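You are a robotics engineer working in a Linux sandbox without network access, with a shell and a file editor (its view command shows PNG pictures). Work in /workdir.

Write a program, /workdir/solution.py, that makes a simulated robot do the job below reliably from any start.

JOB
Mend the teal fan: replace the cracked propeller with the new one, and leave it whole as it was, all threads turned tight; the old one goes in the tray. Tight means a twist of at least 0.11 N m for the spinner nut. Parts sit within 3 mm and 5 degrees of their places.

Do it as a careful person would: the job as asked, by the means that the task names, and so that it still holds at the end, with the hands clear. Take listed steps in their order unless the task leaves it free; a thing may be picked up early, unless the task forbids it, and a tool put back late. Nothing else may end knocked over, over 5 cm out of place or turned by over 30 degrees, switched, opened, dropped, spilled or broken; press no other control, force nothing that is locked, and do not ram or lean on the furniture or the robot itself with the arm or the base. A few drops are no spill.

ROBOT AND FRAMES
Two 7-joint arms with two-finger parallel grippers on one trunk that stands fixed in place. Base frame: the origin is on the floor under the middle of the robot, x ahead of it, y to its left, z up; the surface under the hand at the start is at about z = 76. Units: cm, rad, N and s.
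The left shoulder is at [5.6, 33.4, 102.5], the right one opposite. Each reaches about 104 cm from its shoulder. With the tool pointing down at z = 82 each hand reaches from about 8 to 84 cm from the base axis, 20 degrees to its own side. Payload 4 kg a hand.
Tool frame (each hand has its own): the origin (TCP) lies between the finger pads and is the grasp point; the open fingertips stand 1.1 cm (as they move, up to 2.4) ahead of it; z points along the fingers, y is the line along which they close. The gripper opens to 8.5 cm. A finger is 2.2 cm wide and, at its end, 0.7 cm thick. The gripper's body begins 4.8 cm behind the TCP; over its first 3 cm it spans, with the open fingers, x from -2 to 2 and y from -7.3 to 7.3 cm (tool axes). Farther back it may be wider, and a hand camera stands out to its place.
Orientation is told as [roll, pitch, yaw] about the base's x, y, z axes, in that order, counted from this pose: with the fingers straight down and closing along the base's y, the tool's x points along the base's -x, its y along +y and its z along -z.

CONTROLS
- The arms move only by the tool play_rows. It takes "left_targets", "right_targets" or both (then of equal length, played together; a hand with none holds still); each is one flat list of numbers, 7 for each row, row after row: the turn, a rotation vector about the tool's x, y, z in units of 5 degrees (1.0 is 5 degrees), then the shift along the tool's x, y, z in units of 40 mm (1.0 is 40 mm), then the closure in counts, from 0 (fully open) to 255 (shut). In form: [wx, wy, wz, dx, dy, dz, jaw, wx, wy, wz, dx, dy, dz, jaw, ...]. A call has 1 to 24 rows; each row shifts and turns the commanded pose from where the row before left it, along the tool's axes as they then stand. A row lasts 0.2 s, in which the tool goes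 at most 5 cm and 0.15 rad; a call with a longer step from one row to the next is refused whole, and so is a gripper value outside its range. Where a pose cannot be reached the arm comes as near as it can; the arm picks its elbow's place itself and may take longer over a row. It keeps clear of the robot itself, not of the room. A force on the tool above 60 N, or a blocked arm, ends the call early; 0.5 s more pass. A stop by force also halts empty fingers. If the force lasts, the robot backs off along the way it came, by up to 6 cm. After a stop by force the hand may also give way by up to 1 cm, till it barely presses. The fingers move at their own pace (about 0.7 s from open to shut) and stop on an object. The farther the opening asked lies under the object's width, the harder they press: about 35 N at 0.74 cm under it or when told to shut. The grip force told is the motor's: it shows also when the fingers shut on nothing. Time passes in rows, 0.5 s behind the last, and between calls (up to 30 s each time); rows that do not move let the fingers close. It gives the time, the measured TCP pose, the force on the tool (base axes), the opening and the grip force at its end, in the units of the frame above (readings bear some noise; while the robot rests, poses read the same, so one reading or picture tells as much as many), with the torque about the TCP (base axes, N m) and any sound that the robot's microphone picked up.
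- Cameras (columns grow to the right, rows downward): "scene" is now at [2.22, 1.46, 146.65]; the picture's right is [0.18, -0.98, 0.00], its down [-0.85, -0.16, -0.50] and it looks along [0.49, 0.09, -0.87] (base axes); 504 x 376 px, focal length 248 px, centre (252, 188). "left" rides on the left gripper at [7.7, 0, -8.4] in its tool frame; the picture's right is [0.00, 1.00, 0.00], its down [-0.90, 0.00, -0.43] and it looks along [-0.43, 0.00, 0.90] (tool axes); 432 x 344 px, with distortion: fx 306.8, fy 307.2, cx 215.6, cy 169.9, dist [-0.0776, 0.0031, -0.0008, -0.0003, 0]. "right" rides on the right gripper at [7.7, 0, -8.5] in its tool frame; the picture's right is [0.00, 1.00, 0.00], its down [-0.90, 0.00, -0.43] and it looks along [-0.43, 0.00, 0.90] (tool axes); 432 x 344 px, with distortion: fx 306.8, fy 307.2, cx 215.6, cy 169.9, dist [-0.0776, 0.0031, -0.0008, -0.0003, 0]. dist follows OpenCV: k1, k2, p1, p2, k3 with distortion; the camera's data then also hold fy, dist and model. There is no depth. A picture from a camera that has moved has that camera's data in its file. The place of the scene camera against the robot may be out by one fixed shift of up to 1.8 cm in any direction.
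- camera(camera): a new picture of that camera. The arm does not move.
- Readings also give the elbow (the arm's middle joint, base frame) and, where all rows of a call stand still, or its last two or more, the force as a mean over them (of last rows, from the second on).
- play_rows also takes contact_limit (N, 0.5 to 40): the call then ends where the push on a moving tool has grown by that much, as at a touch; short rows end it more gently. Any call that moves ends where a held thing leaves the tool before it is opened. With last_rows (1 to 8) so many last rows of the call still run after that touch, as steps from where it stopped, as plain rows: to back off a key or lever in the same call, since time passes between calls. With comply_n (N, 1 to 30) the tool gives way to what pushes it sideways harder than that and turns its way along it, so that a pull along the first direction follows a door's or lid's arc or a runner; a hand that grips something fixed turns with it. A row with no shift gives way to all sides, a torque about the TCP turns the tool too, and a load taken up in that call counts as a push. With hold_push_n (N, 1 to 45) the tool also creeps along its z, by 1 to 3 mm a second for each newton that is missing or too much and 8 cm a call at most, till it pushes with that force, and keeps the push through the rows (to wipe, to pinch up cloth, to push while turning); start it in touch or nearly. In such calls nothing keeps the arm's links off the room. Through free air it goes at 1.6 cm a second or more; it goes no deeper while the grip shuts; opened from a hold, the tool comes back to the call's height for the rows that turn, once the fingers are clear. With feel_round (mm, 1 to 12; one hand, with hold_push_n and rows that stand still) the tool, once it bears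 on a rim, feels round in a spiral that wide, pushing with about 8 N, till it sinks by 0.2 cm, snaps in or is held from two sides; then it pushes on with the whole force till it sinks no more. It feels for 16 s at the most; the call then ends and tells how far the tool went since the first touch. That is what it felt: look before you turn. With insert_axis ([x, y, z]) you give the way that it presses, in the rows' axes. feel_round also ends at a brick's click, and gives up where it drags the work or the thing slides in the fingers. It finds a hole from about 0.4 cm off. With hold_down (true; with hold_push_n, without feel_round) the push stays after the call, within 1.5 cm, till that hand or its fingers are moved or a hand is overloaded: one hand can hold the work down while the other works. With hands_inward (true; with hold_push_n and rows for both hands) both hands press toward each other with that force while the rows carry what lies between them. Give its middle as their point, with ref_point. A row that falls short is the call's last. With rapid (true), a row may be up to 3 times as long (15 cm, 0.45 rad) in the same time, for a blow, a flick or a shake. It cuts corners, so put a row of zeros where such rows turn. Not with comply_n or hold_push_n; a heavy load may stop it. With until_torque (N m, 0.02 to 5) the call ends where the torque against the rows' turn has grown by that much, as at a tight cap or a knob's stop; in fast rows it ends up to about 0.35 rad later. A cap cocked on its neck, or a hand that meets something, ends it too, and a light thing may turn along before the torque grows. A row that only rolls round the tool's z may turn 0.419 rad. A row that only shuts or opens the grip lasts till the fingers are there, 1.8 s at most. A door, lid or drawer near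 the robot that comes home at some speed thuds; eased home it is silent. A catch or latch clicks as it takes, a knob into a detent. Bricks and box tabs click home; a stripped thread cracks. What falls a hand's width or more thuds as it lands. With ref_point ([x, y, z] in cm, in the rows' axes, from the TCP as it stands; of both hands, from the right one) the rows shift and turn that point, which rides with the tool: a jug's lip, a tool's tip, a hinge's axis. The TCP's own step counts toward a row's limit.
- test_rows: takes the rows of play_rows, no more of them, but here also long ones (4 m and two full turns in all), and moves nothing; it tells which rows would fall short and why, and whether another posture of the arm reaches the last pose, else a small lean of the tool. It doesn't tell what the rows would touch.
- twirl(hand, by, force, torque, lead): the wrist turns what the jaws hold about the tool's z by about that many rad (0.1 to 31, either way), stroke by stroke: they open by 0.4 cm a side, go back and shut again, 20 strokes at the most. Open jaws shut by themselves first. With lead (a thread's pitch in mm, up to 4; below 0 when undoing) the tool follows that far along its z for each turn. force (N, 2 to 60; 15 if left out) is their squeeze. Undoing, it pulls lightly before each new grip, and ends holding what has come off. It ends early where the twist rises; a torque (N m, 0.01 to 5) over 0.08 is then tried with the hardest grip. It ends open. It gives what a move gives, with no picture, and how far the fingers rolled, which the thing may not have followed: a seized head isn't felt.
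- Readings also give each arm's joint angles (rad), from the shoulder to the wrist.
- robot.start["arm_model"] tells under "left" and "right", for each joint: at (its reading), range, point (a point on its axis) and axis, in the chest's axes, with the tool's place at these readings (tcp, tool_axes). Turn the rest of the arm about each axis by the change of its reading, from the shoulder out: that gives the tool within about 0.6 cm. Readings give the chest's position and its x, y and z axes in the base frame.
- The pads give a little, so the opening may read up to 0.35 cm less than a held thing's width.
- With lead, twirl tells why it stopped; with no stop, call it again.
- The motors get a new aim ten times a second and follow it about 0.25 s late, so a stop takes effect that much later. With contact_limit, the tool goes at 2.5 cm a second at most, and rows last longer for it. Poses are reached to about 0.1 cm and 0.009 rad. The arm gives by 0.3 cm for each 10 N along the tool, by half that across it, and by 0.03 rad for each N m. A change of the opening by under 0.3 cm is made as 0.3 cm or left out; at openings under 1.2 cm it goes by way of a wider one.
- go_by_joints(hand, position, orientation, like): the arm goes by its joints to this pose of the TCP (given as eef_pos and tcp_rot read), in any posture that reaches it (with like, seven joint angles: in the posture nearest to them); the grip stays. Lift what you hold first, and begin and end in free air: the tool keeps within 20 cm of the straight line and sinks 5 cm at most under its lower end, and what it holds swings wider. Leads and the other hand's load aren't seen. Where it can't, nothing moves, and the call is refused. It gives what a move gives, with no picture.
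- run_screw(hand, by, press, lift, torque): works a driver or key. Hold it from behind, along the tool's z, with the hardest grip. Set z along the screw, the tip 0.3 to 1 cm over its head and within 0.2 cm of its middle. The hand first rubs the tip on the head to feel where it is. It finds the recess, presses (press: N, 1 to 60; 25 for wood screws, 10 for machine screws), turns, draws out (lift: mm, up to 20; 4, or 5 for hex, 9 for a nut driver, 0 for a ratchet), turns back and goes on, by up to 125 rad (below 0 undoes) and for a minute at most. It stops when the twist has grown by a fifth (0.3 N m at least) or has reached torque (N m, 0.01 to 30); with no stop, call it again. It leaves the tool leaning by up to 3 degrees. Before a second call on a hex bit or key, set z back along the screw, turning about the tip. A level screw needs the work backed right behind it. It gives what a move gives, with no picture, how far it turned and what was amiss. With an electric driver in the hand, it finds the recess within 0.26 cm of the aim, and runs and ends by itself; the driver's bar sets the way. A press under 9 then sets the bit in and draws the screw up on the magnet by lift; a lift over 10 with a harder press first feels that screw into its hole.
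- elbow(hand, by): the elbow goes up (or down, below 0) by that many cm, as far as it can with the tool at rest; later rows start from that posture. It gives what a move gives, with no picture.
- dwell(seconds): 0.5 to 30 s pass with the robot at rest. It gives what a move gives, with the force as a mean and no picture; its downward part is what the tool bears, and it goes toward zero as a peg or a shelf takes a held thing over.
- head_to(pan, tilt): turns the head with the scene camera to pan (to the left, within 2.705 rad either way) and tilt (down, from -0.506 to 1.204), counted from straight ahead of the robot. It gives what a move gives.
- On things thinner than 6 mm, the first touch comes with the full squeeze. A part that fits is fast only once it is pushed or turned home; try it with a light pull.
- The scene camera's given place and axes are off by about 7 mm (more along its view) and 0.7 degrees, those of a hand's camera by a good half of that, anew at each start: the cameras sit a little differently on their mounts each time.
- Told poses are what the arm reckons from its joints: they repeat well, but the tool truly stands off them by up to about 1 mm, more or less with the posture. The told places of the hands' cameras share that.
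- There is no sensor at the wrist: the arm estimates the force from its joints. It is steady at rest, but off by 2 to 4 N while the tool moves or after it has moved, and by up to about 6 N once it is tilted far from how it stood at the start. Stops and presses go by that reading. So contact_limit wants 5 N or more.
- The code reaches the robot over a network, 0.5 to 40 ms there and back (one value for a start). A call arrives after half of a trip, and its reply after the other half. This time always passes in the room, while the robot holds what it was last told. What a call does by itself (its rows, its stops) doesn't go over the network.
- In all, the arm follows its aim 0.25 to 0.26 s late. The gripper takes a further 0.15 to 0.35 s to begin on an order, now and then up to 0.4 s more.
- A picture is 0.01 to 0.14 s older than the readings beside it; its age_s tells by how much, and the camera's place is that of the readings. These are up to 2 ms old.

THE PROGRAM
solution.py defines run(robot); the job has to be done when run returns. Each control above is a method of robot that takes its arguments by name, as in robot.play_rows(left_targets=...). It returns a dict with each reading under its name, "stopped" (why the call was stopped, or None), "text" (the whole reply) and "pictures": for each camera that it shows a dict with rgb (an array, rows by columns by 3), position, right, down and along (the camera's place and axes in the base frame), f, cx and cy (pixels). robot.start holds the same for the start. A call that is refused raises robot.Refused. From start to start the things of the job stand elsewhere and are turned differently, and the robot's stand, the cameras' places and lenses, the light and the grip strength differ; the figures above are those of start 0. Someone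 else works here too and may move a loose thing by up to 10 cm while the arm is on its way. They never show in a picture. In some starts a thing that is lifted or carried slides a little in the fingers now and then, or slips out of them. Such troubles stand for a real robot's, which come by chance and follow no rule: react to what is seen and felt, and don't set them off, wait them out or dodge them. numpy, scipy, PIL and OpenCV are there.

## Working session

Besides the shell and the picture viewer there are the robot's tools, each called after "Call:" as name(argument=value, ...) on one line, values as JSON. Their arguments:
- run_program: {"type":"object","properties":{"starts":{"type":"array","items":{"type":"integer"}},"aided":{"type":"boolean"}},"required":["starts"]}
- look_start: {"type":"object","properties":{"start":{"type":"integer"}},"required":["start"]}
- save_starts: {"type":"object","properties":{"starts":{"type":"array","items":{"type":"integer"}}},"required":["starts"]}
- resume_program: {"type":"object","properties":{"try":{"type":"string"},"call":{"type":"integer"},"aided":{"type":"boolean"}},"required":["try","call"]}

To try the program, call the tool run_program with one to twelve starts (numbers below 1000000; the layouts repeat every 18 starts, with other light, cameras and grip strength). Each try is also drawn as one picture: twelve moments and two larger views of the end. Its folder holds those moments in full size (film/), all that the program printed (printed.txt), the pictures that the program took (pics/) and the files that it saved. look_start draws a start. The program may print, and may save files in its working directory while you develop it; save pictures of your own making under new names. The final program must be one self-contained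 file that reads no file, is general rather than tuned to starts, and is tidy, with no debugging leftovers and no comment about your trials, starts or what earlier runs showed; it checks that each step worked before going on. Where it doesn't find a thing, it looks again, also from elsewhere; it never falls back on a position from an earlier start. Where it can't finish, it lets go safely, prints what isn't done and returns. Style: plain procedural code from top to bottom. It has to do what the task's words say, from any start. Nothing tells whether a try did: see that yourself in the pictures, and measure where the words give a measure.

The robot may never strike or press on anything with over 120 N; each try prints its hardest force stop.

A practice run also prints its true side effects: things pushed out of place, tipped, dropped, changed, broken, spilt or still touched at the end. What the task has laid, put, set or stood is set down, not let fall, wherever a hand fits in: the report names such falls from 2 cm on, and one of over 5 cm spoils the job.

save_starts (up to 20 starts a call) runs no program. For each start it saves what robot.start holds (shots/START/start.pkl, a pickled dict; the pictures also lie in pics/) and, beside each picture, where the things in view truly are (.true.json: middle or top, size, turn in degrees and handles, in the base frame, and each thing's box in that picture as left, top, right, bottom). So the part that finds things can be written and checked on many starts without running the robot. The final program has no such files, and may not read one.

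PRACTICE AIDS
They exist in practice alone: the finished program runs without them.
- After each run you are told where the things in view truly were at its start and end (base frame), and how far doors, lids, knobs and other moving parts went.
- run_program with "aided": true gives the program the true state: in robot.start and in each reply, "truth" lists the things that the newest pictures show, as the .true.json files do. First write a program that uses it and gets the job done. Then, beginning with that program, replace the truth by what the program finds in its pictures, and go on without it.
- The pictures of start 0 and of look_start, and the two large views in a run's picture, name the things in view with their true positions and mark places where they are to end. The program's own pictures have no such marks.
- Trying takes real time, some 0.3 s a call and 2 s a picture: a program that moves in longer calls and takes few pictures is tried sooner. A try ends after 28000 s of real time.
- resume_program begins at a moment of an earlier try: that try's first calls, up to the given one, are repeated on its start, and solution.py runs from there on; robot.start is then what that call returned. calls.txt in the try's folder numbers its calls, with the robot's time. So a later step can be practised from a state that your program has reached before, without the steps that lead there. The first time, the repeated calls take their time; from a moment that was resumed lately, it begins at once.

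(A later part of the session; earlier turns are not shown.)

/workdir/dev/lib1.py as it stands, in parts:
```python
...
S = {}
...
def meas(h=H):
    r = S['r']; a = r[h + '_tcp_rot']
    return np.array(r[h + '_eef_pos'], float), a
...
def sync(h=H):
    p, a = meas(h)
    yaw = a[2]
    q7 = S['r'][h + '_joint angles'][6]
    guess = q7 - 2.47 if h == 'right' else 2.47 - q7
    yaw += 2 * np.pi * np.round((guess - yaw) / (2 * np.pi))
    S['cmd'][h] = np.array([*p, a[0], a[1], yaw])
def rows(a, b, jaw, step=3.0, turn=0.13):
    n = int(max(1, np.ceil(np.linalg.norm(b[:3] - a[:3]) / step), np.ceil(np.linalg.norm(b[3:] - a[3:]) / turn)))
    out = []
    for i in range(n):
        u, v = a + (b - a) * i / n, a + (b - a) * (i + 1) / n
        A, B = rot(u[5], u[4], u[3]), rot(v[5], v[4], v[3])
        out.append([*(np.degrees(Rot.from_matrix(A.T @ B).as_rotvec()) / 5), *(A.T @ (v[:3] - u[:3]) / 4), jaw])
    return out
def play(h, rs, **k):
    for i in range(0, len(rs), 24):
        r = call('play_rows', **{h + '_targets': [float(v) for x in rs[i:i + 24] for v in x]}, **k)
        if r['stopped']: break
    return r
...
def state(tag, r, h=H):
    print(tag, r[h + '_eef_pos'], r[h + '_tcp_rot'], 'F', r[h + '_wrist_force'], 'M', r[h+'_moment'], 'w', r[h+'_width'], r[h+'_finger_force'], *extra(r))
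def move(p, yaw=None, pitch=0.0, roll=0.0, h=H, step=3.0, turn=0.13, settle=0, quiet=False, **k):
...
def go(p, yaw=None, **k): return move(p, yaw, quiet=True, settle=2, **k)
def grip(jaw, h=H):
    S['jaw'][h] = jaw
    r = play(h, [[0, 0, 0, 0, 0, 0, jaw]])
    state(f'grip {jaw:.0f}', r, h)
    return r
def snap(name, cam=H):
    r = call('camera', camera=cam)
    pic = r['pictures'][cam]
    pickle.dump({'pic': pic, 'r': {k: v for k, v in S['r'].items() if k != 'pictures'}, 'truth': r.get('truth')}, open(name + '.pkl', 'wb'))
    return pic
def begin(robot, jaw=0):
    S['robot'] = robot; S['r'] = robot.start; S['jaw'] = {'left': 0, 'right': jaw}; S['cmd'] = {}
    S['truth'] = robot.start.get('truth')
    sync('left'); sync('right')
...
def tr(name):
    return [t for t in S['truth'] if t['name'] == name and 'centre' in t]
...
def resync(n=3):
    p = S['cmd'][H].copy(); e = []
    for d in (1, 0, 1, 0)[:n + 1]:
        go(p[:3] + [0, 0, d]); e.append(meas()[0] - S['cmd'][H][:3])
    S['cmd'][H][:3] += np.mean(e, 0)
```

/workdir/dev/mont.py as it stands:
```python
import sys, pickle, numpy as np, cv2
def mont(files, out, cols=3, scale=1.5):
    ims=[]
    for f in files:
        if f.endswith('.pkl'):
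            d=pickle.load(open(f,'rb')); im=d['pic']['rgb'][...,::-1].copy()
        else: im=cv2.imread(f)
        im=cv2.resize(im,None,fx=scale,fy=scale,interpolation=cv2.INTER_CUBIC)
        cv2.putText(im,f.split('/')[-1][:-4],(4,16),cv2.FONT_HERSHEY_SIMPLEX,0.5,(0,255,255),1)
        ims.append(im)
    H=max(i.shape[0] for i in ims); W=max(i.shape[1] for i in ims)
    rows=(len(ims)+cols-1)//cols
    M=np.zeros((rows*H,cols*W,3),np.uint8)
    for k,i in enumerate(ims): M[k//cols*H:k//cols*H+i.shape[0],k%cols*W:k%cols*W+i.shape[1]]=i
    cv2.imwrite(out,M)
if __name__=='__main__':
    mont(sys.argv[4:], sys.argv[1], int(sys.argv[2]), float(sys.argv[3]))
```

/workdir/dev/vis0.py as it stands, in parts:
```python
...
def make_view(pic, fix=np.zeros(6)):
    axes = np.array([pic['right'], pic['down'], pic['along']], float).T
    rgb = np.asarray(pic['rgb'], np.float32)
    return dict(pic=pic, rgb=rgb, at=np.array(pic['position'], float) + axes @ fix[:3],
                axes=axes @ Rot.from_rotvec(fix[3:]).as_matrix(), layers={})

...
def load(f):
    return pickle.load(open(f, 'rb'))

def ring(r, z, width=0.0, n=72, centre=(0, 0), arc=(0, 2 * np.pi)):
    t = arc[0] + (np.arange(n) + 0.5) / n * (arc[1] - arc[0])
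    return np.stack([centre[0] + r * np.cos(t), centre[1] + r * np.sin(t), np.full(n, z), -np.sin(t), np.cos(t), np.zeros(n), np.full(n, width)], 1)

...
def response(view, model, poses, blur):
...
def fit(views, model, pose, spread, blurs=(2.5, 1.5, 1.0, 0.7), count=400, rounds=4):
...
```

View /workdir/v/a.png

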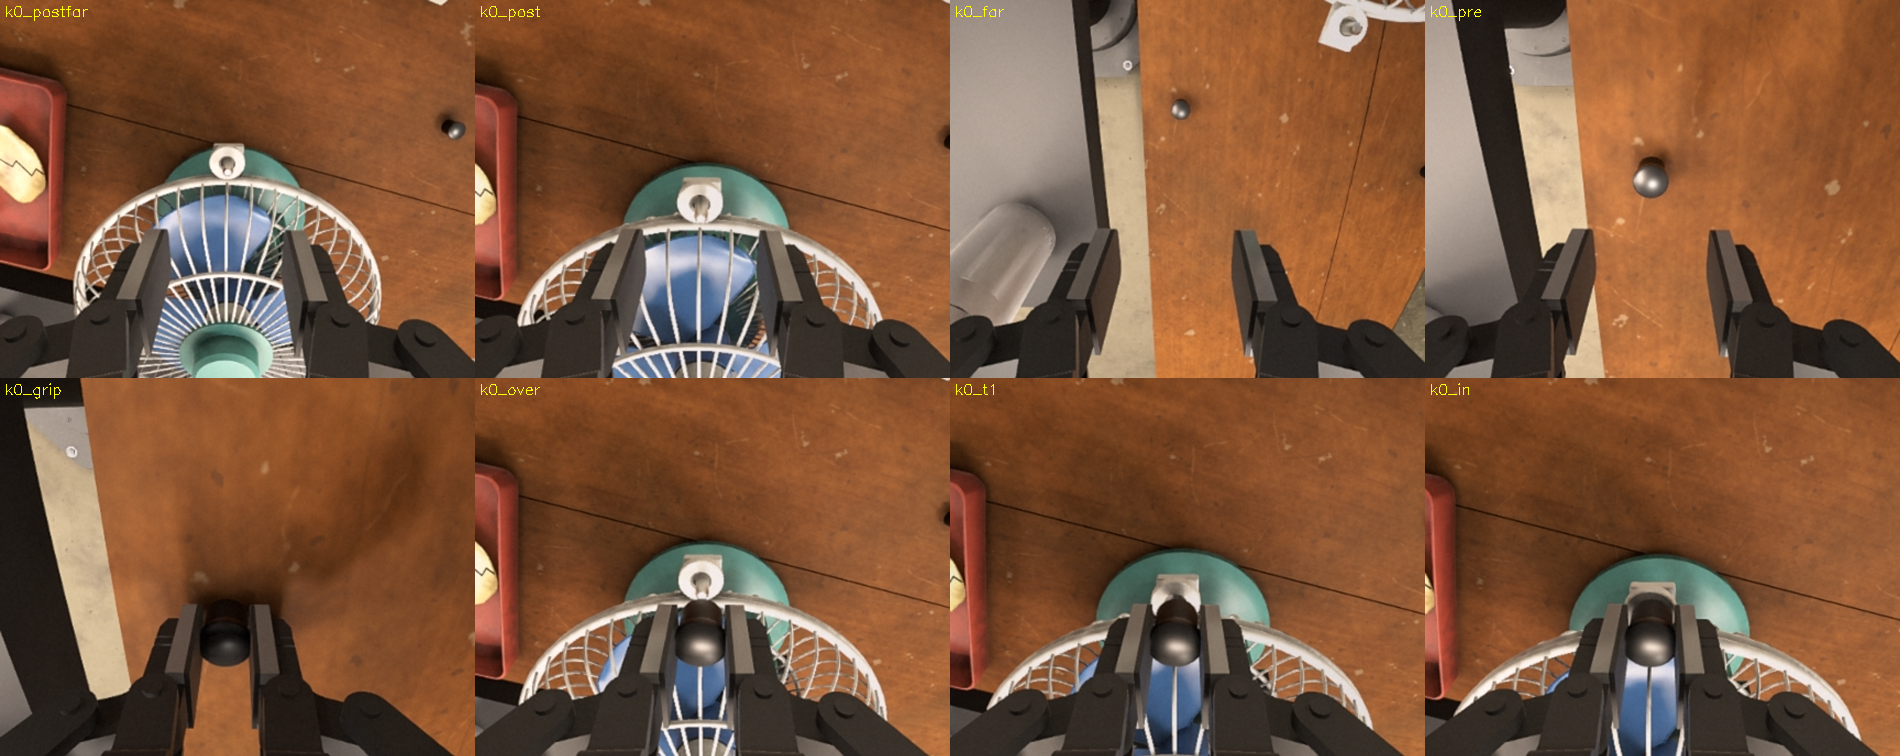

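```bash
cd /workdir/dev && cat > g2.py <<'EOF'
from vis0 import *
import sys
fix = np.load('fix0.npy')
def profile(files, c, rr, zz, out, width=0.3, blur=0.7, step=0.025):
    vs = [make_view(load('../runs/' + f + '.pkl')['pic'], fix) for f in files]
    rs = np.arange(*rr, step); zs = np.arange(*zz, step)
    maps = []
    for w in (width, 0):
        M = np.zeros((len(zs), len(rs)))
        for j, r in enumerate(rs):
            poses = np.array([[*c, z, 0, 0, 0] for z in zs])
            M[:, j] = np.mean([response(v, ring(r, 0, w, 48), poses, blur).mean(1) for v in vs], 0)
        pk = (M == cv2.dilate(M, np.ones((15, 9))))
        L = sorted([(round(M[i, j], 2), round(rs[j], 2), round(zs[i], 2)) for i, j in zip(*np.nonzero(pk))], reverse=True)[:8]
        print(out, 'ridge' if w else 'edge', [tuple(map(float, l)) for l in L])
        maps.append(cv2.applyColorMap((np.clip(M[::-1] / M.max(), 0, 1) * 255).astype(np.uint8), cv2.COLORMAP_VIRIDIS))
    cv2.imwrite(f'../v/{out}.png', cv2.resize(np.vstack(maps), None, fx=2, fy=2))
if __name__ == '__main__':
    fs = [f'006_start0/cal{i}' for i in range(5)] + ['006_start0/dome_pre', '006_start0/dome_pre2']
    vs = [make_view(load('../runs/' + f + '.pkl')['pic'], fix) for f in fs]
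    p, s = fit(vs, ring(7.0, 0, 0.3), [38.84, 3.68, 95.6, 0, 0, 0], [.1, .1, .1, 0, 0, 0], blurs=(1.0, 0.7)); print(p, s, fix)
    profile(fs, p[:2], (0.5, 14), (90.5, 98.5), 'a', step=0.04)
EOF
time python3 g2.py; python3 - <<'EOF'
import json
for i in range(18):
    T=json.load(open(f'/workdir/shots/{i}/pics/000_scene.true.json'))['things']
    print(i,[(t['name'][:9],t.get('size')) for t in T if t['name'] in('teal fan','wire dome','new propeller','tray','push-on clip') and 'size' in t][:5])
EOF
```

```text
[38.88983625  3.53653327 95.63218726  0.          0.          0.        ] 0.8013995925430208 [ 0.66546369 -0.09640535  0.48444241 -0.0049337  -0.00721864 -0.00085909]
a ridge [(0.86, 7.02, 95.58), (0.58, 11.46, 92.46), (0.31, 11.42, 91.5), (0.25, 7.26, 97.18), (0.23, 9.7, 94.5), (0.22, 5.82, 97.22), (0.22, 5.34, 97.78), (0.21, 9.18, 95.1)]
a edge [(0.81, 7.14, 95.66), (0.8, 6.86, 95.58), (0.74, 11.74, 92.34), (0.7, 11.22, 91.5), (0.66, 11.18, 93.3), (0.64, 3.26, 95.58), (0.63, 11.22, 92.42), (0.61, 11.86, 90.74)]
0 [('teal fan', [24.6, 25.6, 17.6]), ('new prope', [16.9, 18.0, 3.0]), ('wire dome', [24.1, 25.6, 5.7]), ('push-on c', [1.9, 1.9, 1.9]), ('push-on c', [1.9, 1.9, 1.9])]
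1 [('teal fan', [24.6, 25.6, 17.6]), ('new prope', [16.9, 18.0, 3.0]), ('wire dome', [24.1, 25.6, 5.7]), ('push-on c', [1.9, 1.9, 1.9]), ('push-on c', [1.9, 1.9, 1.9])]
2 [('teal fan', [24.6, 25.6, 17.6]), ('new prope', [16.9, 18.0, 3.0]), ('wire dome', [24.1, 25.6, 5.7]), ('push-on c', [1.9, 1.9, 1.9]), ('push-on c', [1.9, 1.9, 1.9])]
3 [('teal fan', [24.6, 25.6, 17.6]), ('new prope', [16.9, 18.0, 3.0]), ('wire dome', [24.1, 25.6, 5.7]), ('push-on c', [1.9, 1.9, 1.9]), ('push-on c', [1.9, 1.9, 1.9])]
4 [('teal fan', [24.6, 25.6, 17.6]), ('new prope', [16.9, 18.0, 3.0]), ('wire dome', [24.1, 25.6, 5.7]), ('push-on c', [1.9, 1.9, 1.9]), ('push-on c', [1.9, 1.9, 1.9])]
5 [('teal fan', [24.6, 25.6, 17.6]), ('new prope', [16.9, 18.0, 3.0]), ('wire dome', [24.1, 25.6, 5.7]), ('push-on c', [1.9, 1.9, 1.9]), ('push-on c', [1.9, 1.9, 1.9])]
6 [('teal fan', [24.6, 25.6, 17.6]), ('new prope', [16.9, 18.0, 3.0]), ('wire dome', [24.1, 25.6, 5.7]), ('push-on c', [1.9, 1.9, 1.9]), ('push-on c', [1.9, 1.9, 1.9])]
7 [('teal fan', [24.6, 25.6, 17.6]), ('new prope', [16.9, 18.0, 3.0]), ('wire dome', [24.1, 25.6, 5.7]), ('push-on c', [1.9, 1.9, 1.9]), ('push-on c', [1.9, 1.9, 1.9])]
8 [('teal fan', [24.6, 25.6, 17.6]), ('new prope', [16.9, 18.0, 3.0]), ('wire dome', [24.1, 25.6, 5.7]), ('push-on c', [1.9, 1.9, 1.9]), ('push-on c', [1.9, 1.9, 1.9])]
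9 [('teal fan', [24.6, 25.6, 17.6]), ('new prope', [16.9, 18.0, 3.0]), ('wire dome', [24.1, 25.6, 5.7]), ('push-on c', [1.9, 1.9, 1.9]), ('push-on c', [1.9, 1.9, 1.9])]
10 [('teal fan', [24.6, 25.6, 17.6]), ('new prope', [16.9, 18.0, 3.0]), ('wire dome', [24.1, 25.6, 5.7]), ('push-on c', [1.9, 1.9, 1.9]), ('push-on c', [1.9, 1.9, 1.9])]
11 [('teal fan', [24.6, 25.6, 17.6]), ('new prope', [16.9, 18.0, 3.0]), ('wire dome', [24.1, 25.6, 5.7]), ('push-on c', [1.9, 1.9, 1.9]), ('push-on c', [1.9, 1.9, 1.9])]
12 [('teal fan', [24.6, 25.6, 17.6]), ('new prope', [16.9, 18.0, 3.0]), ('wire dome', [24.1, 25.6, 5.7]), ('push-on c', [1.9, 1.9, 1.9]), ('push-on c', [1.9, 1.9, 1.9])]
13 [('teal fan', [24.6, 25.6, 17.6]), ('new prope', [16.9, 18.0, 3.0]), ('wire dome', [24.1, 25.6, 5.7]), ('push-on c', [1.9, 1.9, 1.9]), ('push-on c', [1.9, 1.9, 1.9])]
14 [('teal fan', [24.6, 25.6, 17.6]), ('new prope', [16.9, 18.0, 3.0]), ('wire dome', [24.1, 25.6, 5.7]), ('push-on c', [1.9, 1.9, 1.9]), ('push-on c', [1.9, 1.9, 1.9])]
15 [('teal fan', [24.6, 25.6, 17.6]), ('new prope', [16.9, 18.0, 3.0]), ('wire dome', [24.1, 25.6, 5.7]), ('push-on c', [1.9, 1.9, 1.9]), ('push-on c', [1.9, 1.9, 1.9])]
16 [('teal fan', [24.6, 25.6, 17.6]), ('new prope', [16.9, 18.0, 3.0]), ('wire dome', [24.1, 25.6, 5.7]), ('push-on c', [1.9, 1.9, 1.9]), ('push-on c', [1.9, 1.9, 1.9])]
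17 [('teal fan', [24.6, 25.6, 17.6]), ('new prope', [16.9, 18.0, 3.0]), ('wire dome', [24.1, 25.6, 5.7]), ('push-on c', [1.9, 1.9, 1.9]), ('push-on c', [1.9, 1.9, 1.9])]
real	0m26.666s
user	0m26.142s
sys	0m0.555s
```

View /workdir/v/a.png

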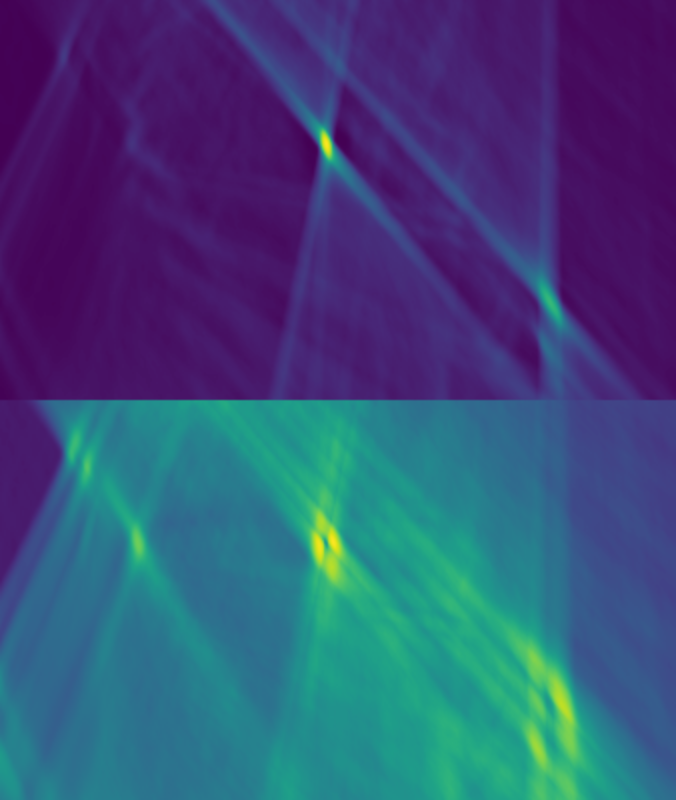

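```bash
cd /workdir && cat > dev/e13.py <<'EOF'
def trim(n=4):
    want = S['cmd'][H].copy()
    for i in range(n):
        p, a = meas(); a = np.array(a); a[2] = want[5] + (a[2] - want[5] + np.pi) % (2 * np.pi) - np.pi
        m = np.r_[p, a]
        print('   trim', np.round(m - want, 3), S['r']['t'])
        if i < n - 1: play(H, rows(m, want, S['jaw'][H]) + [[0] * 6 + [S['jaw'][H]]])
def near(post):
    for t in S['truth']:
        if 'centre' in t and (t['name'] == 'teal fan' or t['name'] == 'push-on clip' and np.linalg.norm(t['centre'][:2] - post) < 3): print('   TRUE', t['name'], t.get('centre'), t.get('yaw'), t.get('tilt'), t.get('foot_top_z'), t.get('now', ''))
def run(robot):
    begin(robot, 40); resync()
    c = np.array([39.06, 3.95]); a = np.radians(15)
    clips = [t['centre'][:2] for t in tr('push-on clip')]
    for k, (th, yaw) in enumerate(((a - 2.094, a - 2.094), (a + 2.094, a - 1.047), (a, a - np.pi))):
        q = np.array(clips[k]); post = c + 12.7 * np.array([np.cos(th), np.sin(th)])
        p = S['cmd'][H]
        go([p[0], p[1], 103]); S['jaw'][H] = 130
        go([*post, 103], yaw); snap(f'k{k}_postfar'); go([*post, 98], yaw); snap(f'k{k}_post'); go([*post, 103])
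        if k == 0:
            go([*post, 98], yaw - 1.5); snap(f'k{k}_postb'); go([*post, 98], yaw - 3.0); snap(f'k{k}_postc'); go([*post, 103], yaw)
        go([*q, 103], -1.57); snap(f'k{k}_far'); go([*q, 86]); snap(f'k{k}_pre')
        if k == 0:
            for j, y in enumerate((-0.3, -3.14, -1.57)): go([*q, 86], y); snap(f'k{k}_pre{j}')
        go([*q, 79.9]); trim(); move([*q, 78.9], step=0.3); trim(1); grip(255); snap(f'k{k}_grip')
        go([*q, 103]); go([*post, 103], yaw); go([*post, 98]); snap(f'k{k}_over'); near(post)
        off = ([0, 0], [0.3, 0.1], [-0.1, 0.25])[k]
        go([*(post + off), 97.0]); trim()
        move([*(post + off), 94.6], step=0.15, contact_limit=5); snap(f'k{k}_t'); near(post)
        if k == 0:
            move([*post, 94.0], step=0.06, contact_limit=20); snap('x'); near(post)
        elif k == 1:
            r = play(H, [[0] * 6 + [255]] * 2, hold_push_n=8, feel_round=3); state('feel', r); print(r['t']); snap('x'); near(post)
            r = play(H, [[0] * 6 + [255]] * 4, hold_push_n=22); state('push', r); snap('x'); near(post)
        else:
            r = play(H, [[0] * 6 + [255]] * 2, hold_push_n=22, feel_round=3); state('feel', r); print(r['t']); snap('x'); near(post)
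        sync(); snap(f'k{k}_in')
        grip(130); p = S['cmd'][H].copy()
        r = play(H, rows(p, p + [0, 0, 4, 0, 0, 0], 130) + [[0] * 6 + [130]] * 2); state('up4', r)
        sync(); resync(); snap(f'k{k}_done'); near(post)
    go([*S['cmd'][H][:2], 110]); go([*c, 110], -1.57); snap('end'); print(S['truth'])
EOF
cat dev/lib1.py dev/e13.py > solution.py
```

```text
(no output)
```

Call:
resume_program(try="014_start0", call=395, aided=true)

```text
start 0: the program ran to its end; ended at 933 s after 132 calls; force stops 0; side effects: none; picture: runs/016_start0/film.png
truly, at the start (base frame, cm): teal fan middle [39.8, 3.8, 84.8], turned -83.0 degrees; new propeller middle [42.9, -23.9, 77.5], turned 28.0 degrees; wire dome middle [39.8, 3.8, 94.5], turned -83.0 degrees; push-on clip middle [51.4, 5.3, 93.3], turned -83.0 degrees; push-on clip middle [31.1, 13.8, 93.3], turned -83.0 degrees; push-on clip middle [34.0, -8.1, 93.3], turned -83.0 degrees; cracked propeller middle [39.0, 2.7, 90.7], turned -83.0 degrees; tray top [37.8, 34.9, 76.4], turned -88.0 degrees; tray middle [37.8, 34.9, 77.7], turned -88.0 degrees; test block lid middle [57.2, 40.0, 79.0], turned to -0.0 degrees (shut 0.0, open 100.0); quick-connect test block middle [58.0, 40.0, 78.1], turned -90.0 degrees
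truly, at the end (base frame, cm): teal fan middle [40.0, 4.1, 84.8], turned -75.0 degrees; new propeller middle [39.9, 4.4, 90.7], turned 31.0 degrees; wire dome middle [40.0, 4.2, 94.5], turned -75.0 degrees; push-on clip middle [35.7, -8.4, 93.3], turned -72.0 degrees; push-on clip middle [30.2, 12.9, 93.3], turned -166.0 degrees; push-on clip middle [51.4, 7.1, 93.3], turned 137.0 degrees; cracked propeller middle [38.0, 34.0, 77.9], turned -80.0 degrees; tray top [37.8, 34.9, 76.4], turned -88.0 degrees; tray middle [37.8, 34.9, 77.7], turned -88.0 degrees; test block lid middle [57.2, 40.0, 79.0], turned to -0.0 degrees (shut 0.0, open 100.0); quick-connect test block middle [58.0, 40.0, 78.1], turned -90.0 degrees; new white capacitor middle [53.1, 63.7, 76.9], turned -70.0 degrees
truly, parts that move: test block lid turns from 0 (shut) to 100 (open) degrees: -0 at the start, -0 to -0 on the way, -0 at the end; fan head turns from 0 (shut) to 35 (open) degrees: 0.1 at the start, 0.1 to 0.1 on the way, 0.1 at the end; fan rotor turns from 0 (shut) to 360 (open) degrees: -0 at the start, -0 to -0 on the way, -0 at the end
 teal fan [39.9, 4.2, 84.8] -75.0 0 [76.0, 93.6] 
   TRUE push-on clip [51.1, 7.5, 94.5] 137.0 1 [93.5, 95.4] 
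feel [51.52, 7.06, 95.24] [0.002, 0.002, -2.885] F [1.2, 0.7, 1.1] M [-0.15, 0.21, 0.16] w 1.83 34.7 the right tool went since the first touch: [0.21, -0.41, -1.17] heard: snap stopped in row 2 (right hand): it sank and bears again, or is held from two sides; the commanded pose is now the measured one
920.6
   TRUE teal fan [40.0, 4.1, 84.8] -75.0 0 [76.0, 93.6] 
   TRUE push-on clip [51.3, 7.1, 93.3] 137.0 1 [92.3, 94.3] 
grip 130 [51.52, 7.06, 95.24] [0.002, 0.003, -2.885] F [0.8, 0.7, 0.4] M [-0.16, 0.12, 0.14] w 4.21 0.1
up4 [51.48, 7.02, 99.26] [0.0, 0.005, -2.885] F [0.4, -1.2, 0.1] M [0.11, 0.06, 0.05] w 4.21 0.0
   TRUE teal fan [40.0, 4.1, 84.8] -75.0 0 [76.0, 93.6] 
   TRUE push-on clip [51.4, 7.1, 93.3] 137.0 0 [92.3, 94.2] 
[{'name': 'teal fan', 'centre': [40.0, 4.1, 84.8], 'size': [24.6, 25.6, 17.6], 'yaw': -75.0, 'tilt': 0, 'foot_top_z': [76.0, 93.6]}, {'name': 'new propeller', 'centre': [39.9, 4.4, 90.7], 'size': [16.9, 18.0, 3.0], 'yaw': 31.0, 'tilt': 0, 'foot_top_z': [89.2, 92.2]}, {'name': 'wire dome', 'centre': [40.0, 4.2, 94.5], 'size': [24.1, 25.6, 5.7], 'yaw': -75.0, 'tilt': 0, 'foot_top_z': [91.7, 97.4]}, {'name': 'push-on clip', 'centre': [35.7, -8.4, 93.3], 'size': [1.9, 1.9, 1.9], 'yaw': -72.0, 'tilt': 0, 'foot_top_z': [92.3, 94.2]}, {'name': 'push-on clip', 'centre': [30.2, 12.9, 93.3], 'size': [1.9, 1.9, 1.9], 'yaw': -166.0, 'tilt': 0, 'foot_top_z': [92.3, 94.2]}, {'name': 'push-on clip', 'centre': [51.4, 7.1, 93.3], 'size': [1.9, 1.9, 1.9], 'yaw': 137.0, 'tilt': 0, 'foot_top_z': [92.3, 94.2]}, {'name': 'cracked propeller', 'centre': [38.0, 34.0, 77.9], 'size': [16.9, 18.0, 3.0], 'yaw': -80.0, 'tilt': 0, 'foot_top_z': [76.4, 79.4]}, {'name': 'tray', 'top': [37.8, 34.9, 76.4], 'size': [21.6, 21.6], 'yaw': -88.0}, {'name': 'tray', 'centre': [37.8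, 34.9, 77.7], 'size': [22.5, 22.5, 3.5], 'yaw': -88.0, 'tilt': 0, 'foot_top_z': [76.0, 79.5]}, {'name': 'test block lid', 'centre': [57.2, 40.0, 79.0], 'handles': [[51.4, 40.0, 79.5]], 'moves': 'turns', 'axis': [0.0, 1.0, 0.0], 'pivot': [63.2, 40.0, 79.7], 'now': -0.0, 'shut_open': [0.0, 100.0]}, {'name': 'quick-connect test block', 'centre': [58.0, 40.0, 78.1], 'size': [8.0, 12.0, 4.2], 'yaw': -90.0, 'tilt': 0, 'foot_top_z': [76.0, 80.1]}, {'name': 'new white capacitor', 'centre': [53.1, 63.7, 76.9], 'size': [4.5, 2.0, 1.8], 'yaw': -70.0, 'tilt': 0, 'foot_top_z': [76.0, 77.8]}]
```

```bash
cd /workdir && cut -c1-400 runs/016_start0/printed.txt | head -90
```

```text
   trim [ 0.18  -0.1    0.     0.009 -0.005 -0.001] 801.5
   trim [-0.04   0.03   0.03  -0.005  0.    -0.001] 802.5
   trim [ 0.06   0.02   0.02  -0.005  0.    -0.001] 803.4
   trim [-0.06  -0.05   0.     0.005  0.005 -0.001] 804.3
move [ 27.1 -16.   78.9] [27.09, -16.04, 78.82] [0.005, 0.005, -1.571] F [0.2, -0.2, -0.1] M [-0.05, -0.07, 0.29] w 4.21 0.0
   trim [-0.01  -0.04  -0.08   0.005  0.005 -0.001] 805.6
grip 255 [27.1, -16.04, 78.84] [0.005, 0.005, -1.571] F [0.4, -0.1, 0.2] M [-0.05, -0.06, 0.27] w 1.87 35.1
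   TRUE teal fan [40.0, 4.2, 84.8] -75.0 0 [76.0, 93.6] 
   TRUE push-on clip [35.6, -8.3, 96.1] -72.0 0 [95.2, 97.1] 
   trim [-0.168 -0.071  0.06   0.005  0.005  0.003] 814.2
   trim [ 0.042  0.069 -0.03  -0.004 -0.003  0.003] 815.2
   trim [-0.018 -0.051 -0.03   0.006 -0.001 -0.006] 816.1
   trim [-0.038 -0.031  0.    -0.003  0.007  0.003] 817.0
move [35.78 -8.32 94.6 ] [35.82, -8.33, 95.29] [-0.001, 0.007, -1.829] F [0.5, -0.2, 1.5] M [-0.1, -0.03, 0.18] w 1.83 34.8 stopped in row 16 (right hand): the force on the tool changed by as much as was asked; the commanded pose now lies on the row's line, as far along as the tool got
   TRUE teal fan [40.0, 4.2, 84.8] -75.0 0 [76.0, 93.6] 
   TRUE push-on clip [35.8, -8.3, 93.4] -72.0 0 [92.5, 94.4] 
move [35.78 -8.32 94.  ] [35.86, -8.35, 95.17] [0.0, 0.002, -1.829] F [1.3, -0.1, 1.7] M [-0.06, 0.12, 0.17] w 1.83 35.1 heard: snap stopped in row 19 (right hand): the force on the tool changed by as much as was asked; the commanded pose now lies on the row's line, as far along as the tool got
   TRUE teal fan [40.0, 4.2, 84.8] -75.0 0 [76.0, 93.6] 
   TRUE push-on clip [35.8, -8.3, 93.3] -72.0 0 [92.3, 94.2] 
grip 130 [35.77, -8.31, 95.19] [0.0, 0.0, -1.829] F [0.9, -0.9, 0.0] M [0.12, 0.17, 0.12] w 4.21 0.1
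up4 [35.77, -8.3, 99.2] [0.0, 0.0, -1.829] F [0.2, 0.7, -0.5] M [-0.19, 0.08, 0.01] w 4.21 0.0
   TRUE teal fan [40.0, 4.2, 84.8] -75.0 0 [76.0, 93.6] 
   TRUE push-on clip [35.8, -8.3, 93.3] -72.0 0 [92.3, 94.2] 
   trim [-0.01  -0.07   0.02  -0.005 -0.002 -0.003] 846.6
   trim [-0.04   0.05   0.03   0.003 -0.005 -0.002] 847.5
   trim [ 0.04  -0.03  -0.02  -0.004  0.007  0.006] 848.5
   trim [ 0.03  -0.01   0.01   0.004 -0.005 -0.002] 849.4
move [ 55.9 -23.   78.9] [55.89, -23.05, 78.88] [0.004, -0.005, -1.572] F [-0.2, 0.8, 0.3] M [-0.13, -0.01, 0.14] w 4.21 0.1
   trim [-0.01  -0.05  -0.02   0.004 -0.005 -0.002] 850.7
grip 255 [55.88, -23.05, 78.88] [0.004, -0.005, -1.572] F [0.0, 0.7, 0.3] M [-0.13, 0.01, 0.14] w 1.83 34.8
   TRUE teal fan [40.0, 4.2, 84.8] -75.0 0 [76.0, 93.6] 
   TRUE push-on clip [30.1, 13.0, 95.9] -165.0 1 [94.9, 96.8] 
   trim [-0.003  0.096 -0.2    0.002 -0.005 -0.004] 861.7
   trim [-0.023 -0.024  0.02  -0.003  0.002  0.005] 862.6
   trim [-0.023 -0.014  0.    -0.003  0.002 -0.004] 863.6
   trim [ 0.027  0.096  0.02   0.001 -0.005 -0.004] 864.5
move [30.38 13.03 94.6 ] [30.39, 13.12, 96.4] [0.001, -0.005, -0.789] F [0.5, -0.2, 0.6] M [-0.04, -0.07, 0.16] w 1.83 34.9 stopped in row 8 (right hand): the force on the tool changed by as much as was asked; the commanded pose now lies on the row's line, as far along as the tool got
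   TRUE teal fan [40.0, 4.2, 84.8] -75.0 0 [76.0, 93.6] 
   TRUE push-on clip [30.4, 13.1, 94.4] -165.0 1 [93.5, 95.4] 
feel [30.05, 12.85, 95.32] [0.009, -0.004, -0.789] F [1.3, 0.1, 1.2] M [-0.02, 0.08, 0.21] w 1.83 34.6 the right tool went since the first touch: [-0.35, -0.26, -1.05] stopped in row 2 (right hand): it sank and bears again, or is held from two sides; the commanded pose is now the measured one
872.1
   TRUE teal fan [40.0, 4.2, 84.8] -75.0 0 [76.0, 93.6] 
   TRUE push-on clip [30.0, 12.9, 93.4] -165.0 0 [92.4, 94.4] 
push [30.08, 12.93, 95.17] [0.016, -0.004, -0.789] F [-0.8, -4.7, 18.9] M [-0.18, 0.08, 0.13] w 1.83 35.1 heard: snap
   TRUE teal fan [39.9, 4.2, 84.8] -75.0 0 [76.0, 93.7] 
   TRUE push-on clip [30.0, 13.0, 93.3] -165.0 0 [92.3, 94.2] 
grip 130 [30.13, 12.96, 95.19] [0.014, -0.005, -0.789] F [-0.2, 0.3, 0.8] M [-0.09, -0.14, 0.11] w 4.21 0.1
up4 [30.04, 12.84, 98.01] [0.014, -0.005, -0.789] F [0.7, 0.6, -0.4] M [-0.05, 0.11, -0.02] w 4.21 0.0
   TRUE teal fan [39.9, 4.2, 84.8] -75.0 0 [76.0, 93.6] 
   TRUE push-on clip [30.1, 12.9, 93.3] -165.0 0 [92.3, 94.2] 
   trim [-0.15  -0.07   0.    -0.002 -0.004 -0.003] 896.4
   trim [ 0.05   0.01  -0.02  -0.002 -0.004 -0.003] 897.3
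   trim [ 0.04  -0.03   0.05   0.002  0.003  0.006] 898.2
   trim [-0.05   0.03  -0.05   0.002  0.004 -0.002] 899.2
move [ 56.  -15.9  78.9] [55.95, -15.83, 78.87] [0.0, 0.004, -1.572] F [0.3, -0.1, 0.4] M [-0.06, -0.06, 0.19] w 4.21 0.1
   trim [-0.05   0.07  -0.03   0.     0.004 -0.002] 900.5
grip 255 [55.95, -15.83, 78.91] [0.002, 0.004, -1.572] F [0.3, 0.0, 0.6] M [-0.08, -0.07, 0.18] w 1.83 34.0
   TRUE teal fan [39.9, 4.2, 84.8] -75.0 0 [76.0, 93.6] 
   TRUE push-on clip [51.2, 7.2, 96.1] 138.0 1 [95.1, 97.1] 
   trim [-0.017 -0.057  0.12  -0.005  0.     0.004] 910.7
   trim [ 0.013  0.053 -0.02   0.002 -0.005 -0.005] 911.6
   trim [-0.047 -0.037  0.01   0.     0.007  0.004] 912.6
   trim [ 0.103 -0.037 -0.09   0.002 -0.005 -0.005] 913.5
move [51.23  7.49 94.6 ] [51.32, 7.46, 96.39] [0.002, -0.005, -2.885] F [0.1, 0.3, 0.5] M [-0.16, 0.08, 0.22] w 1.83 34.6 stopped in row 8 (right hand): the force on the tool changed by as much as was asked; the commanded pose now lies on the row's line, as far along as the tool got
   TRUE teal fan [39.9, 4.2, 84.8] -75.0 0 [76.0, 93.6] 
   TRUE push-on clip [51.1, 7.5, 94.5] 137.0 1 [93.5, 95.4] 
feel [51.52, 7.06, 95.24] [0.002, 0.002, -2.885] F [1.2, 0.7, 1.1] M [-0.15, 0.21, 0.16] w 1.83 34.7 the right tool went since the first touch: [0.21, -0.41, -1.17] heard: snap stopped in row 2 (right hand): it sank and bears again, or is held from two sides; the commanded pose is now the measured one
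920.6
   TRUE teal fan [40.0, 4.1, 84.8] -75.0 0 [76.0, 93.6] 
   TRUE push-on clip [51.3, 7.1, 93.3] 137.0 1 [92.3, 94.3] 
grip 130 [51.52, 7.06, 95.24] [0.002, 0.003, -2.885] F [0.8, 0.7, 0.4] M [-0.16, 0.12, 0.14] w 4.21 0.1
up4 [51.48, 7.02, 99.26] [0.0, 0.005, -2.885] F [0.4, -1.2, 0.1] M [0.11, 0.06, 0.05] w 4.21 0.0
   TRUE teal fan [40.0, 4.1, 84.8] -75.0 0 [76.0, 93.6] 
   TRUE push-on clip [51.4, 7.1, 93.3] 137.0 0 [92.3, 94.2] 
[{'name': 'teal fan', 'centre': [40.0, 4.1, 84.8], 'size': [24.6, 25.6, 17.6], 'yaw': -75.0, 'tilt': 0, 'foot_top_z': [76.0, 93.6]}, {'name': 'new propeller', 'centre': [39.9, 4.4, 90.7], 'size': [16.9, 18.0, 3.0], 'yaw': 31.0, 'tilt': 0, 'foot_top_z': [89.2, 92.2]}, {'name': 'wire dome', 'centre': [40.0, 4.2, 94.5], 'size': [24.1, 25.6, 5.7], 'yaw': -75.0, 'tilt': 0, 'foot_top_z': [91.7, 97.4]}, 
```

```bash
cd /workdir && python3 - <<'EOF'
import json, numpy as np, pickle
R=np.array([5.6,-33.4]); L=np.array([5.6,33.4])
for i in range(18):
    T=json.load(open(f'/workdir/shots/{i}/pics/000_scene.true.json'))['things']
    s=pickle.load(open(f'shots/{i}/start.pkl','rb'))
    g=lambda n:[t for t in T if t['name']==n and 'centre' in t]
    f=g('teal fan')[0]; a=np.radians(f['yaw']+90); c=np.array(f['centre'][:2])-0.97*np.array([np.cos(a),np.sin(a)])
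    posts=[c+12.7*np.array([np.cos(a+k*2.094),np.sin(a+k*2.094)]) for k in range(3)]
    p=np.array(g('new propeller')[0]['centre'][:2]); t=np.array(g('tray')[0]['centre'][:2]) if g('tray') else np.zeros(2)
    print(i,'fan',c.round(1),'a',round(np.degrees(a)),'R',[round(np.linalg.norm(q-R)) for q in [c]+posts],'L',[round(np.linalg.norm(q-L)) for q in [c]+posts],'prop',p,round(np.linalg.norm(p-R)),'tray',t,round(np.linalg.norm(t-L)),'hands',np.round(s['left_eef_pos']),np.round(s['right_eef_pos']),s['head pan, tilt'])
EOF
python3 dev/mont.py v/a.png 4 0.95 shots/{0,1,2,3,5,6,8,10,11,12,14,16}/pics/000_scene.png
```

```text
0 fan [38.8  3.7] a 7 R [50, 60, 54, 38] L [45, 54, 32, 50] prop [ 42.9 -23.9] 38 tray [37.8 34.9] 32 hands [ 45.  30. 113.] [ 36. -12. 115.] [0.183, 1.049]
1 fan [ 42.1 -18.7] a 3 R [39, 52, 39, 31] L [64, 71, 51, 70] prop [ 42.4 -47.3] 39 tray [37.7 12.3] 38 hands [ 46.  -1. 115.] [ 41. -44. 116.] [-0.354, 1.037]
2 fan [39.5 -9.3] a 2 R [42, 53, 44, 31] L [55, 63, 42, 61] prop [ 36.7 -44.3] 33 tray [32.2 20.5] 30 hands [ 37.   8. 116.] [ 48. -37. 111.] [-0.194, 1.054]
3 fan [ 39.7 -15.9] a 7 R [38, 50, 38, 30] L [60, 67, 47, 68] prop [ 34.9 -46.8] 32 tray [31.2 19.6] 29 hands [ 45.   8. 108.] [ 44. -32. 112.] [-0.283, 1.063]
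4 fan [45.5  3.2] a -4 R [54, 64, 59, 42] L [50, 61, 39, 52] prop [ 40.3 -25.2] 36 tray [37.1 30.4] 32 hands [ 41.  22. 113.] [ 44. -13. 114.] [0.115, 0.983]
5 fan [46.8 -8. ] a 16 R [48, 61, 47, 40] L [58, 65, 46, 66] prop [ 47.5 -39.1] 42 tray [41.1 22.2] 37 hands [ 45.  10. 112.] [ 38. -25. 115.] [-0.164, 0.948]
6 fan [ 36.1 -16.6] a 7 R [35, 47, 35, 26] L [59, 65, 46, 67] prop [ 40.  -47.3] 37 tray [32.3 11. ] 35 hands [ 46.   5. 116.] [ 42. -35. 114.] [-0.394, 1.094]
7 fan [ 33.6 -21.3] a -6 R [31, 42, 33, 21] L [61, 69, 49, 68] prop [ 40.6 -51.3] 39 tray [32.5  9.3] 36 hands [ 45.  -9. 109.] [ 31. -34. 121.] [-0.377, 1.061]
8 fan [39.6 -0.6] a -8 R [47, 56, 53, 35] L [48, 59, 37, 51] prop [ 40.5 -31.7] 35 tray [37.  31.4] 31 hands [ 40.  23. 117.] [ 34. -15. 121.] [0.096, 1.012]
9 fan [ 46.8 -13.9] a 16 R [46, 58, 43, 39] L [63, 69, 50, 71] prop [ 46.6 -42.8] 42 tray [42.1 17.1] 40 hands [ 44.  13. 113.] [ 35. -30. 118.] [-0.141, 0.934]
10 fan [ 34.9 -12.8] a -21 R [36, 44, 43, 23] L [55, 65, 43, 58] prop [ 39.7 -49.9] 38 tray [0. 0.] 34 hands [ 46.   3. 117.] [ 48. -42. 111.] [-0.349, 1.0]
11 fan [38.1 -7.1] a -3 R [42, 52, 46, 30] L [52, 61, 40, 57] prop [ 37.7 -43.1] 34 tray [32.4 19.5] 30 hands [ 45.  11. 112.] [ 39. -24. 115.] [-0.377, 1.077]
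12 fan [ 42.4 -18.6] a 10 R [40, 52, 38, 33] L [64, 70, 51, 72] prop [ 45.5 -48.7] 43 tray [37.4  9.8] 40 hands [ 46.   4. 117.] [ 38. -39. 118.] [-0.279, 0.979]
13 fan [ 48.6 -11. ] a 4 R [49, 60, 49, 39] L [62, 71, 49, 67] prop [ 42.  -40.5] 37 tray [37.3 23.5] 33 hands [ 45.   8. 108.] [ 38. -26. 118.] [-0.253, 0.995]
14 fan [42.7 -2.3] a -15 R [48, 57, 55, 36] L [51, 63, 41, 53] prop [ 37.3 -32.1] 32 tray [37.  28.6] 32 hands [ 43.  17. 113.] [ 41. -21. 113.] [-0.012, 0.963]
15 fan [50.6 -3.6] a 2 R [54, 65, 56, 43] L [58, 68, 46, 62] prop [ 46.7 -33.1] 41 tray [36.9 26.6] 32 hands [ 36.  11. 115.] [ 41. -21. 116.] [-0.07, 1.007]
16 fan [42.  -9.2] a 18 R [44, 56, 42, 36] L [56, 62, 43, 65] prop [ 34.4 -40.6] 30 tray [32.8 22.5] 29 hands [ 37.   9. 114.] [ 32. -19. 119.] [-0.253, 1.086]
17 fan [46.4  0.7] a -12 R [53, 62, 59, 41] L [52, 64, 42, 53] prop [ 45.4 -33.5] 40 tray [0. 0.] 34 hands [ 34.  15. 120.] [ 35. -14. 119.] [-0.044, 0.974]
```

View /workdir/v/a.png

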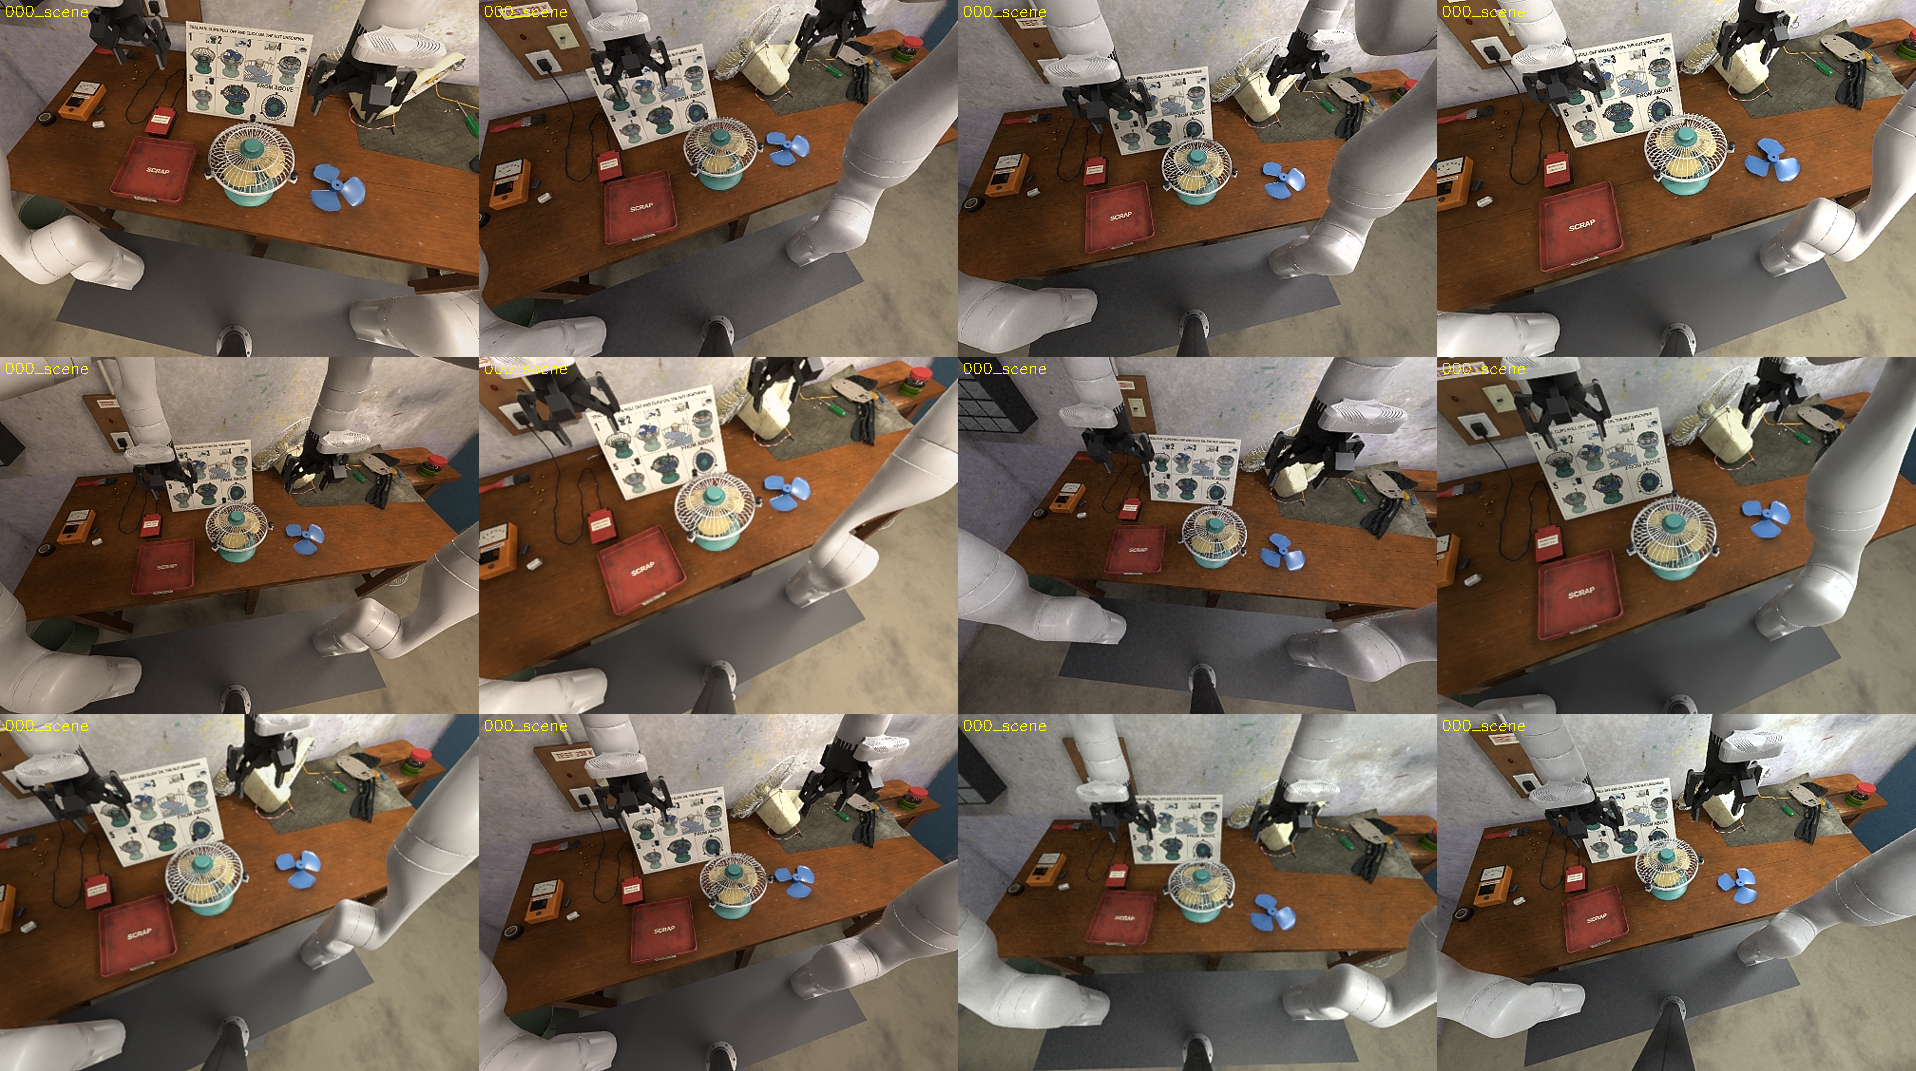

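```bash
cd /workdir/dev && python3 - <<'EOF'
import numpy as np
f=np.load('fix0.npy'); 
# shift 0.11 along the tool z, expressed in camera axes
f[:3]+=0.11*np.array([0,-0.432,0.902]); np.save('fix0b.npy',f); print(f)
EOF
sed -i 's/fix0.npy/fix0b.npy/' g2.py; cd .. ; python3 dev/mont.py v/a.png 4 1.1 runs/007_start0/{n_far,n_pre,n_grip}.pkl runs/009_start0/{p_pre,n_down}.pkl runs/011_start0/{s_a,s_b,s_c,s_d,np_far,np_pre,np_grip,np_over,n_pre,n_grip,n_over}.pkl
```

```text
[ 0.66546369 -0.14392535  0.58366241 -0.0049337  -0.00721864 -0.00085909]
```

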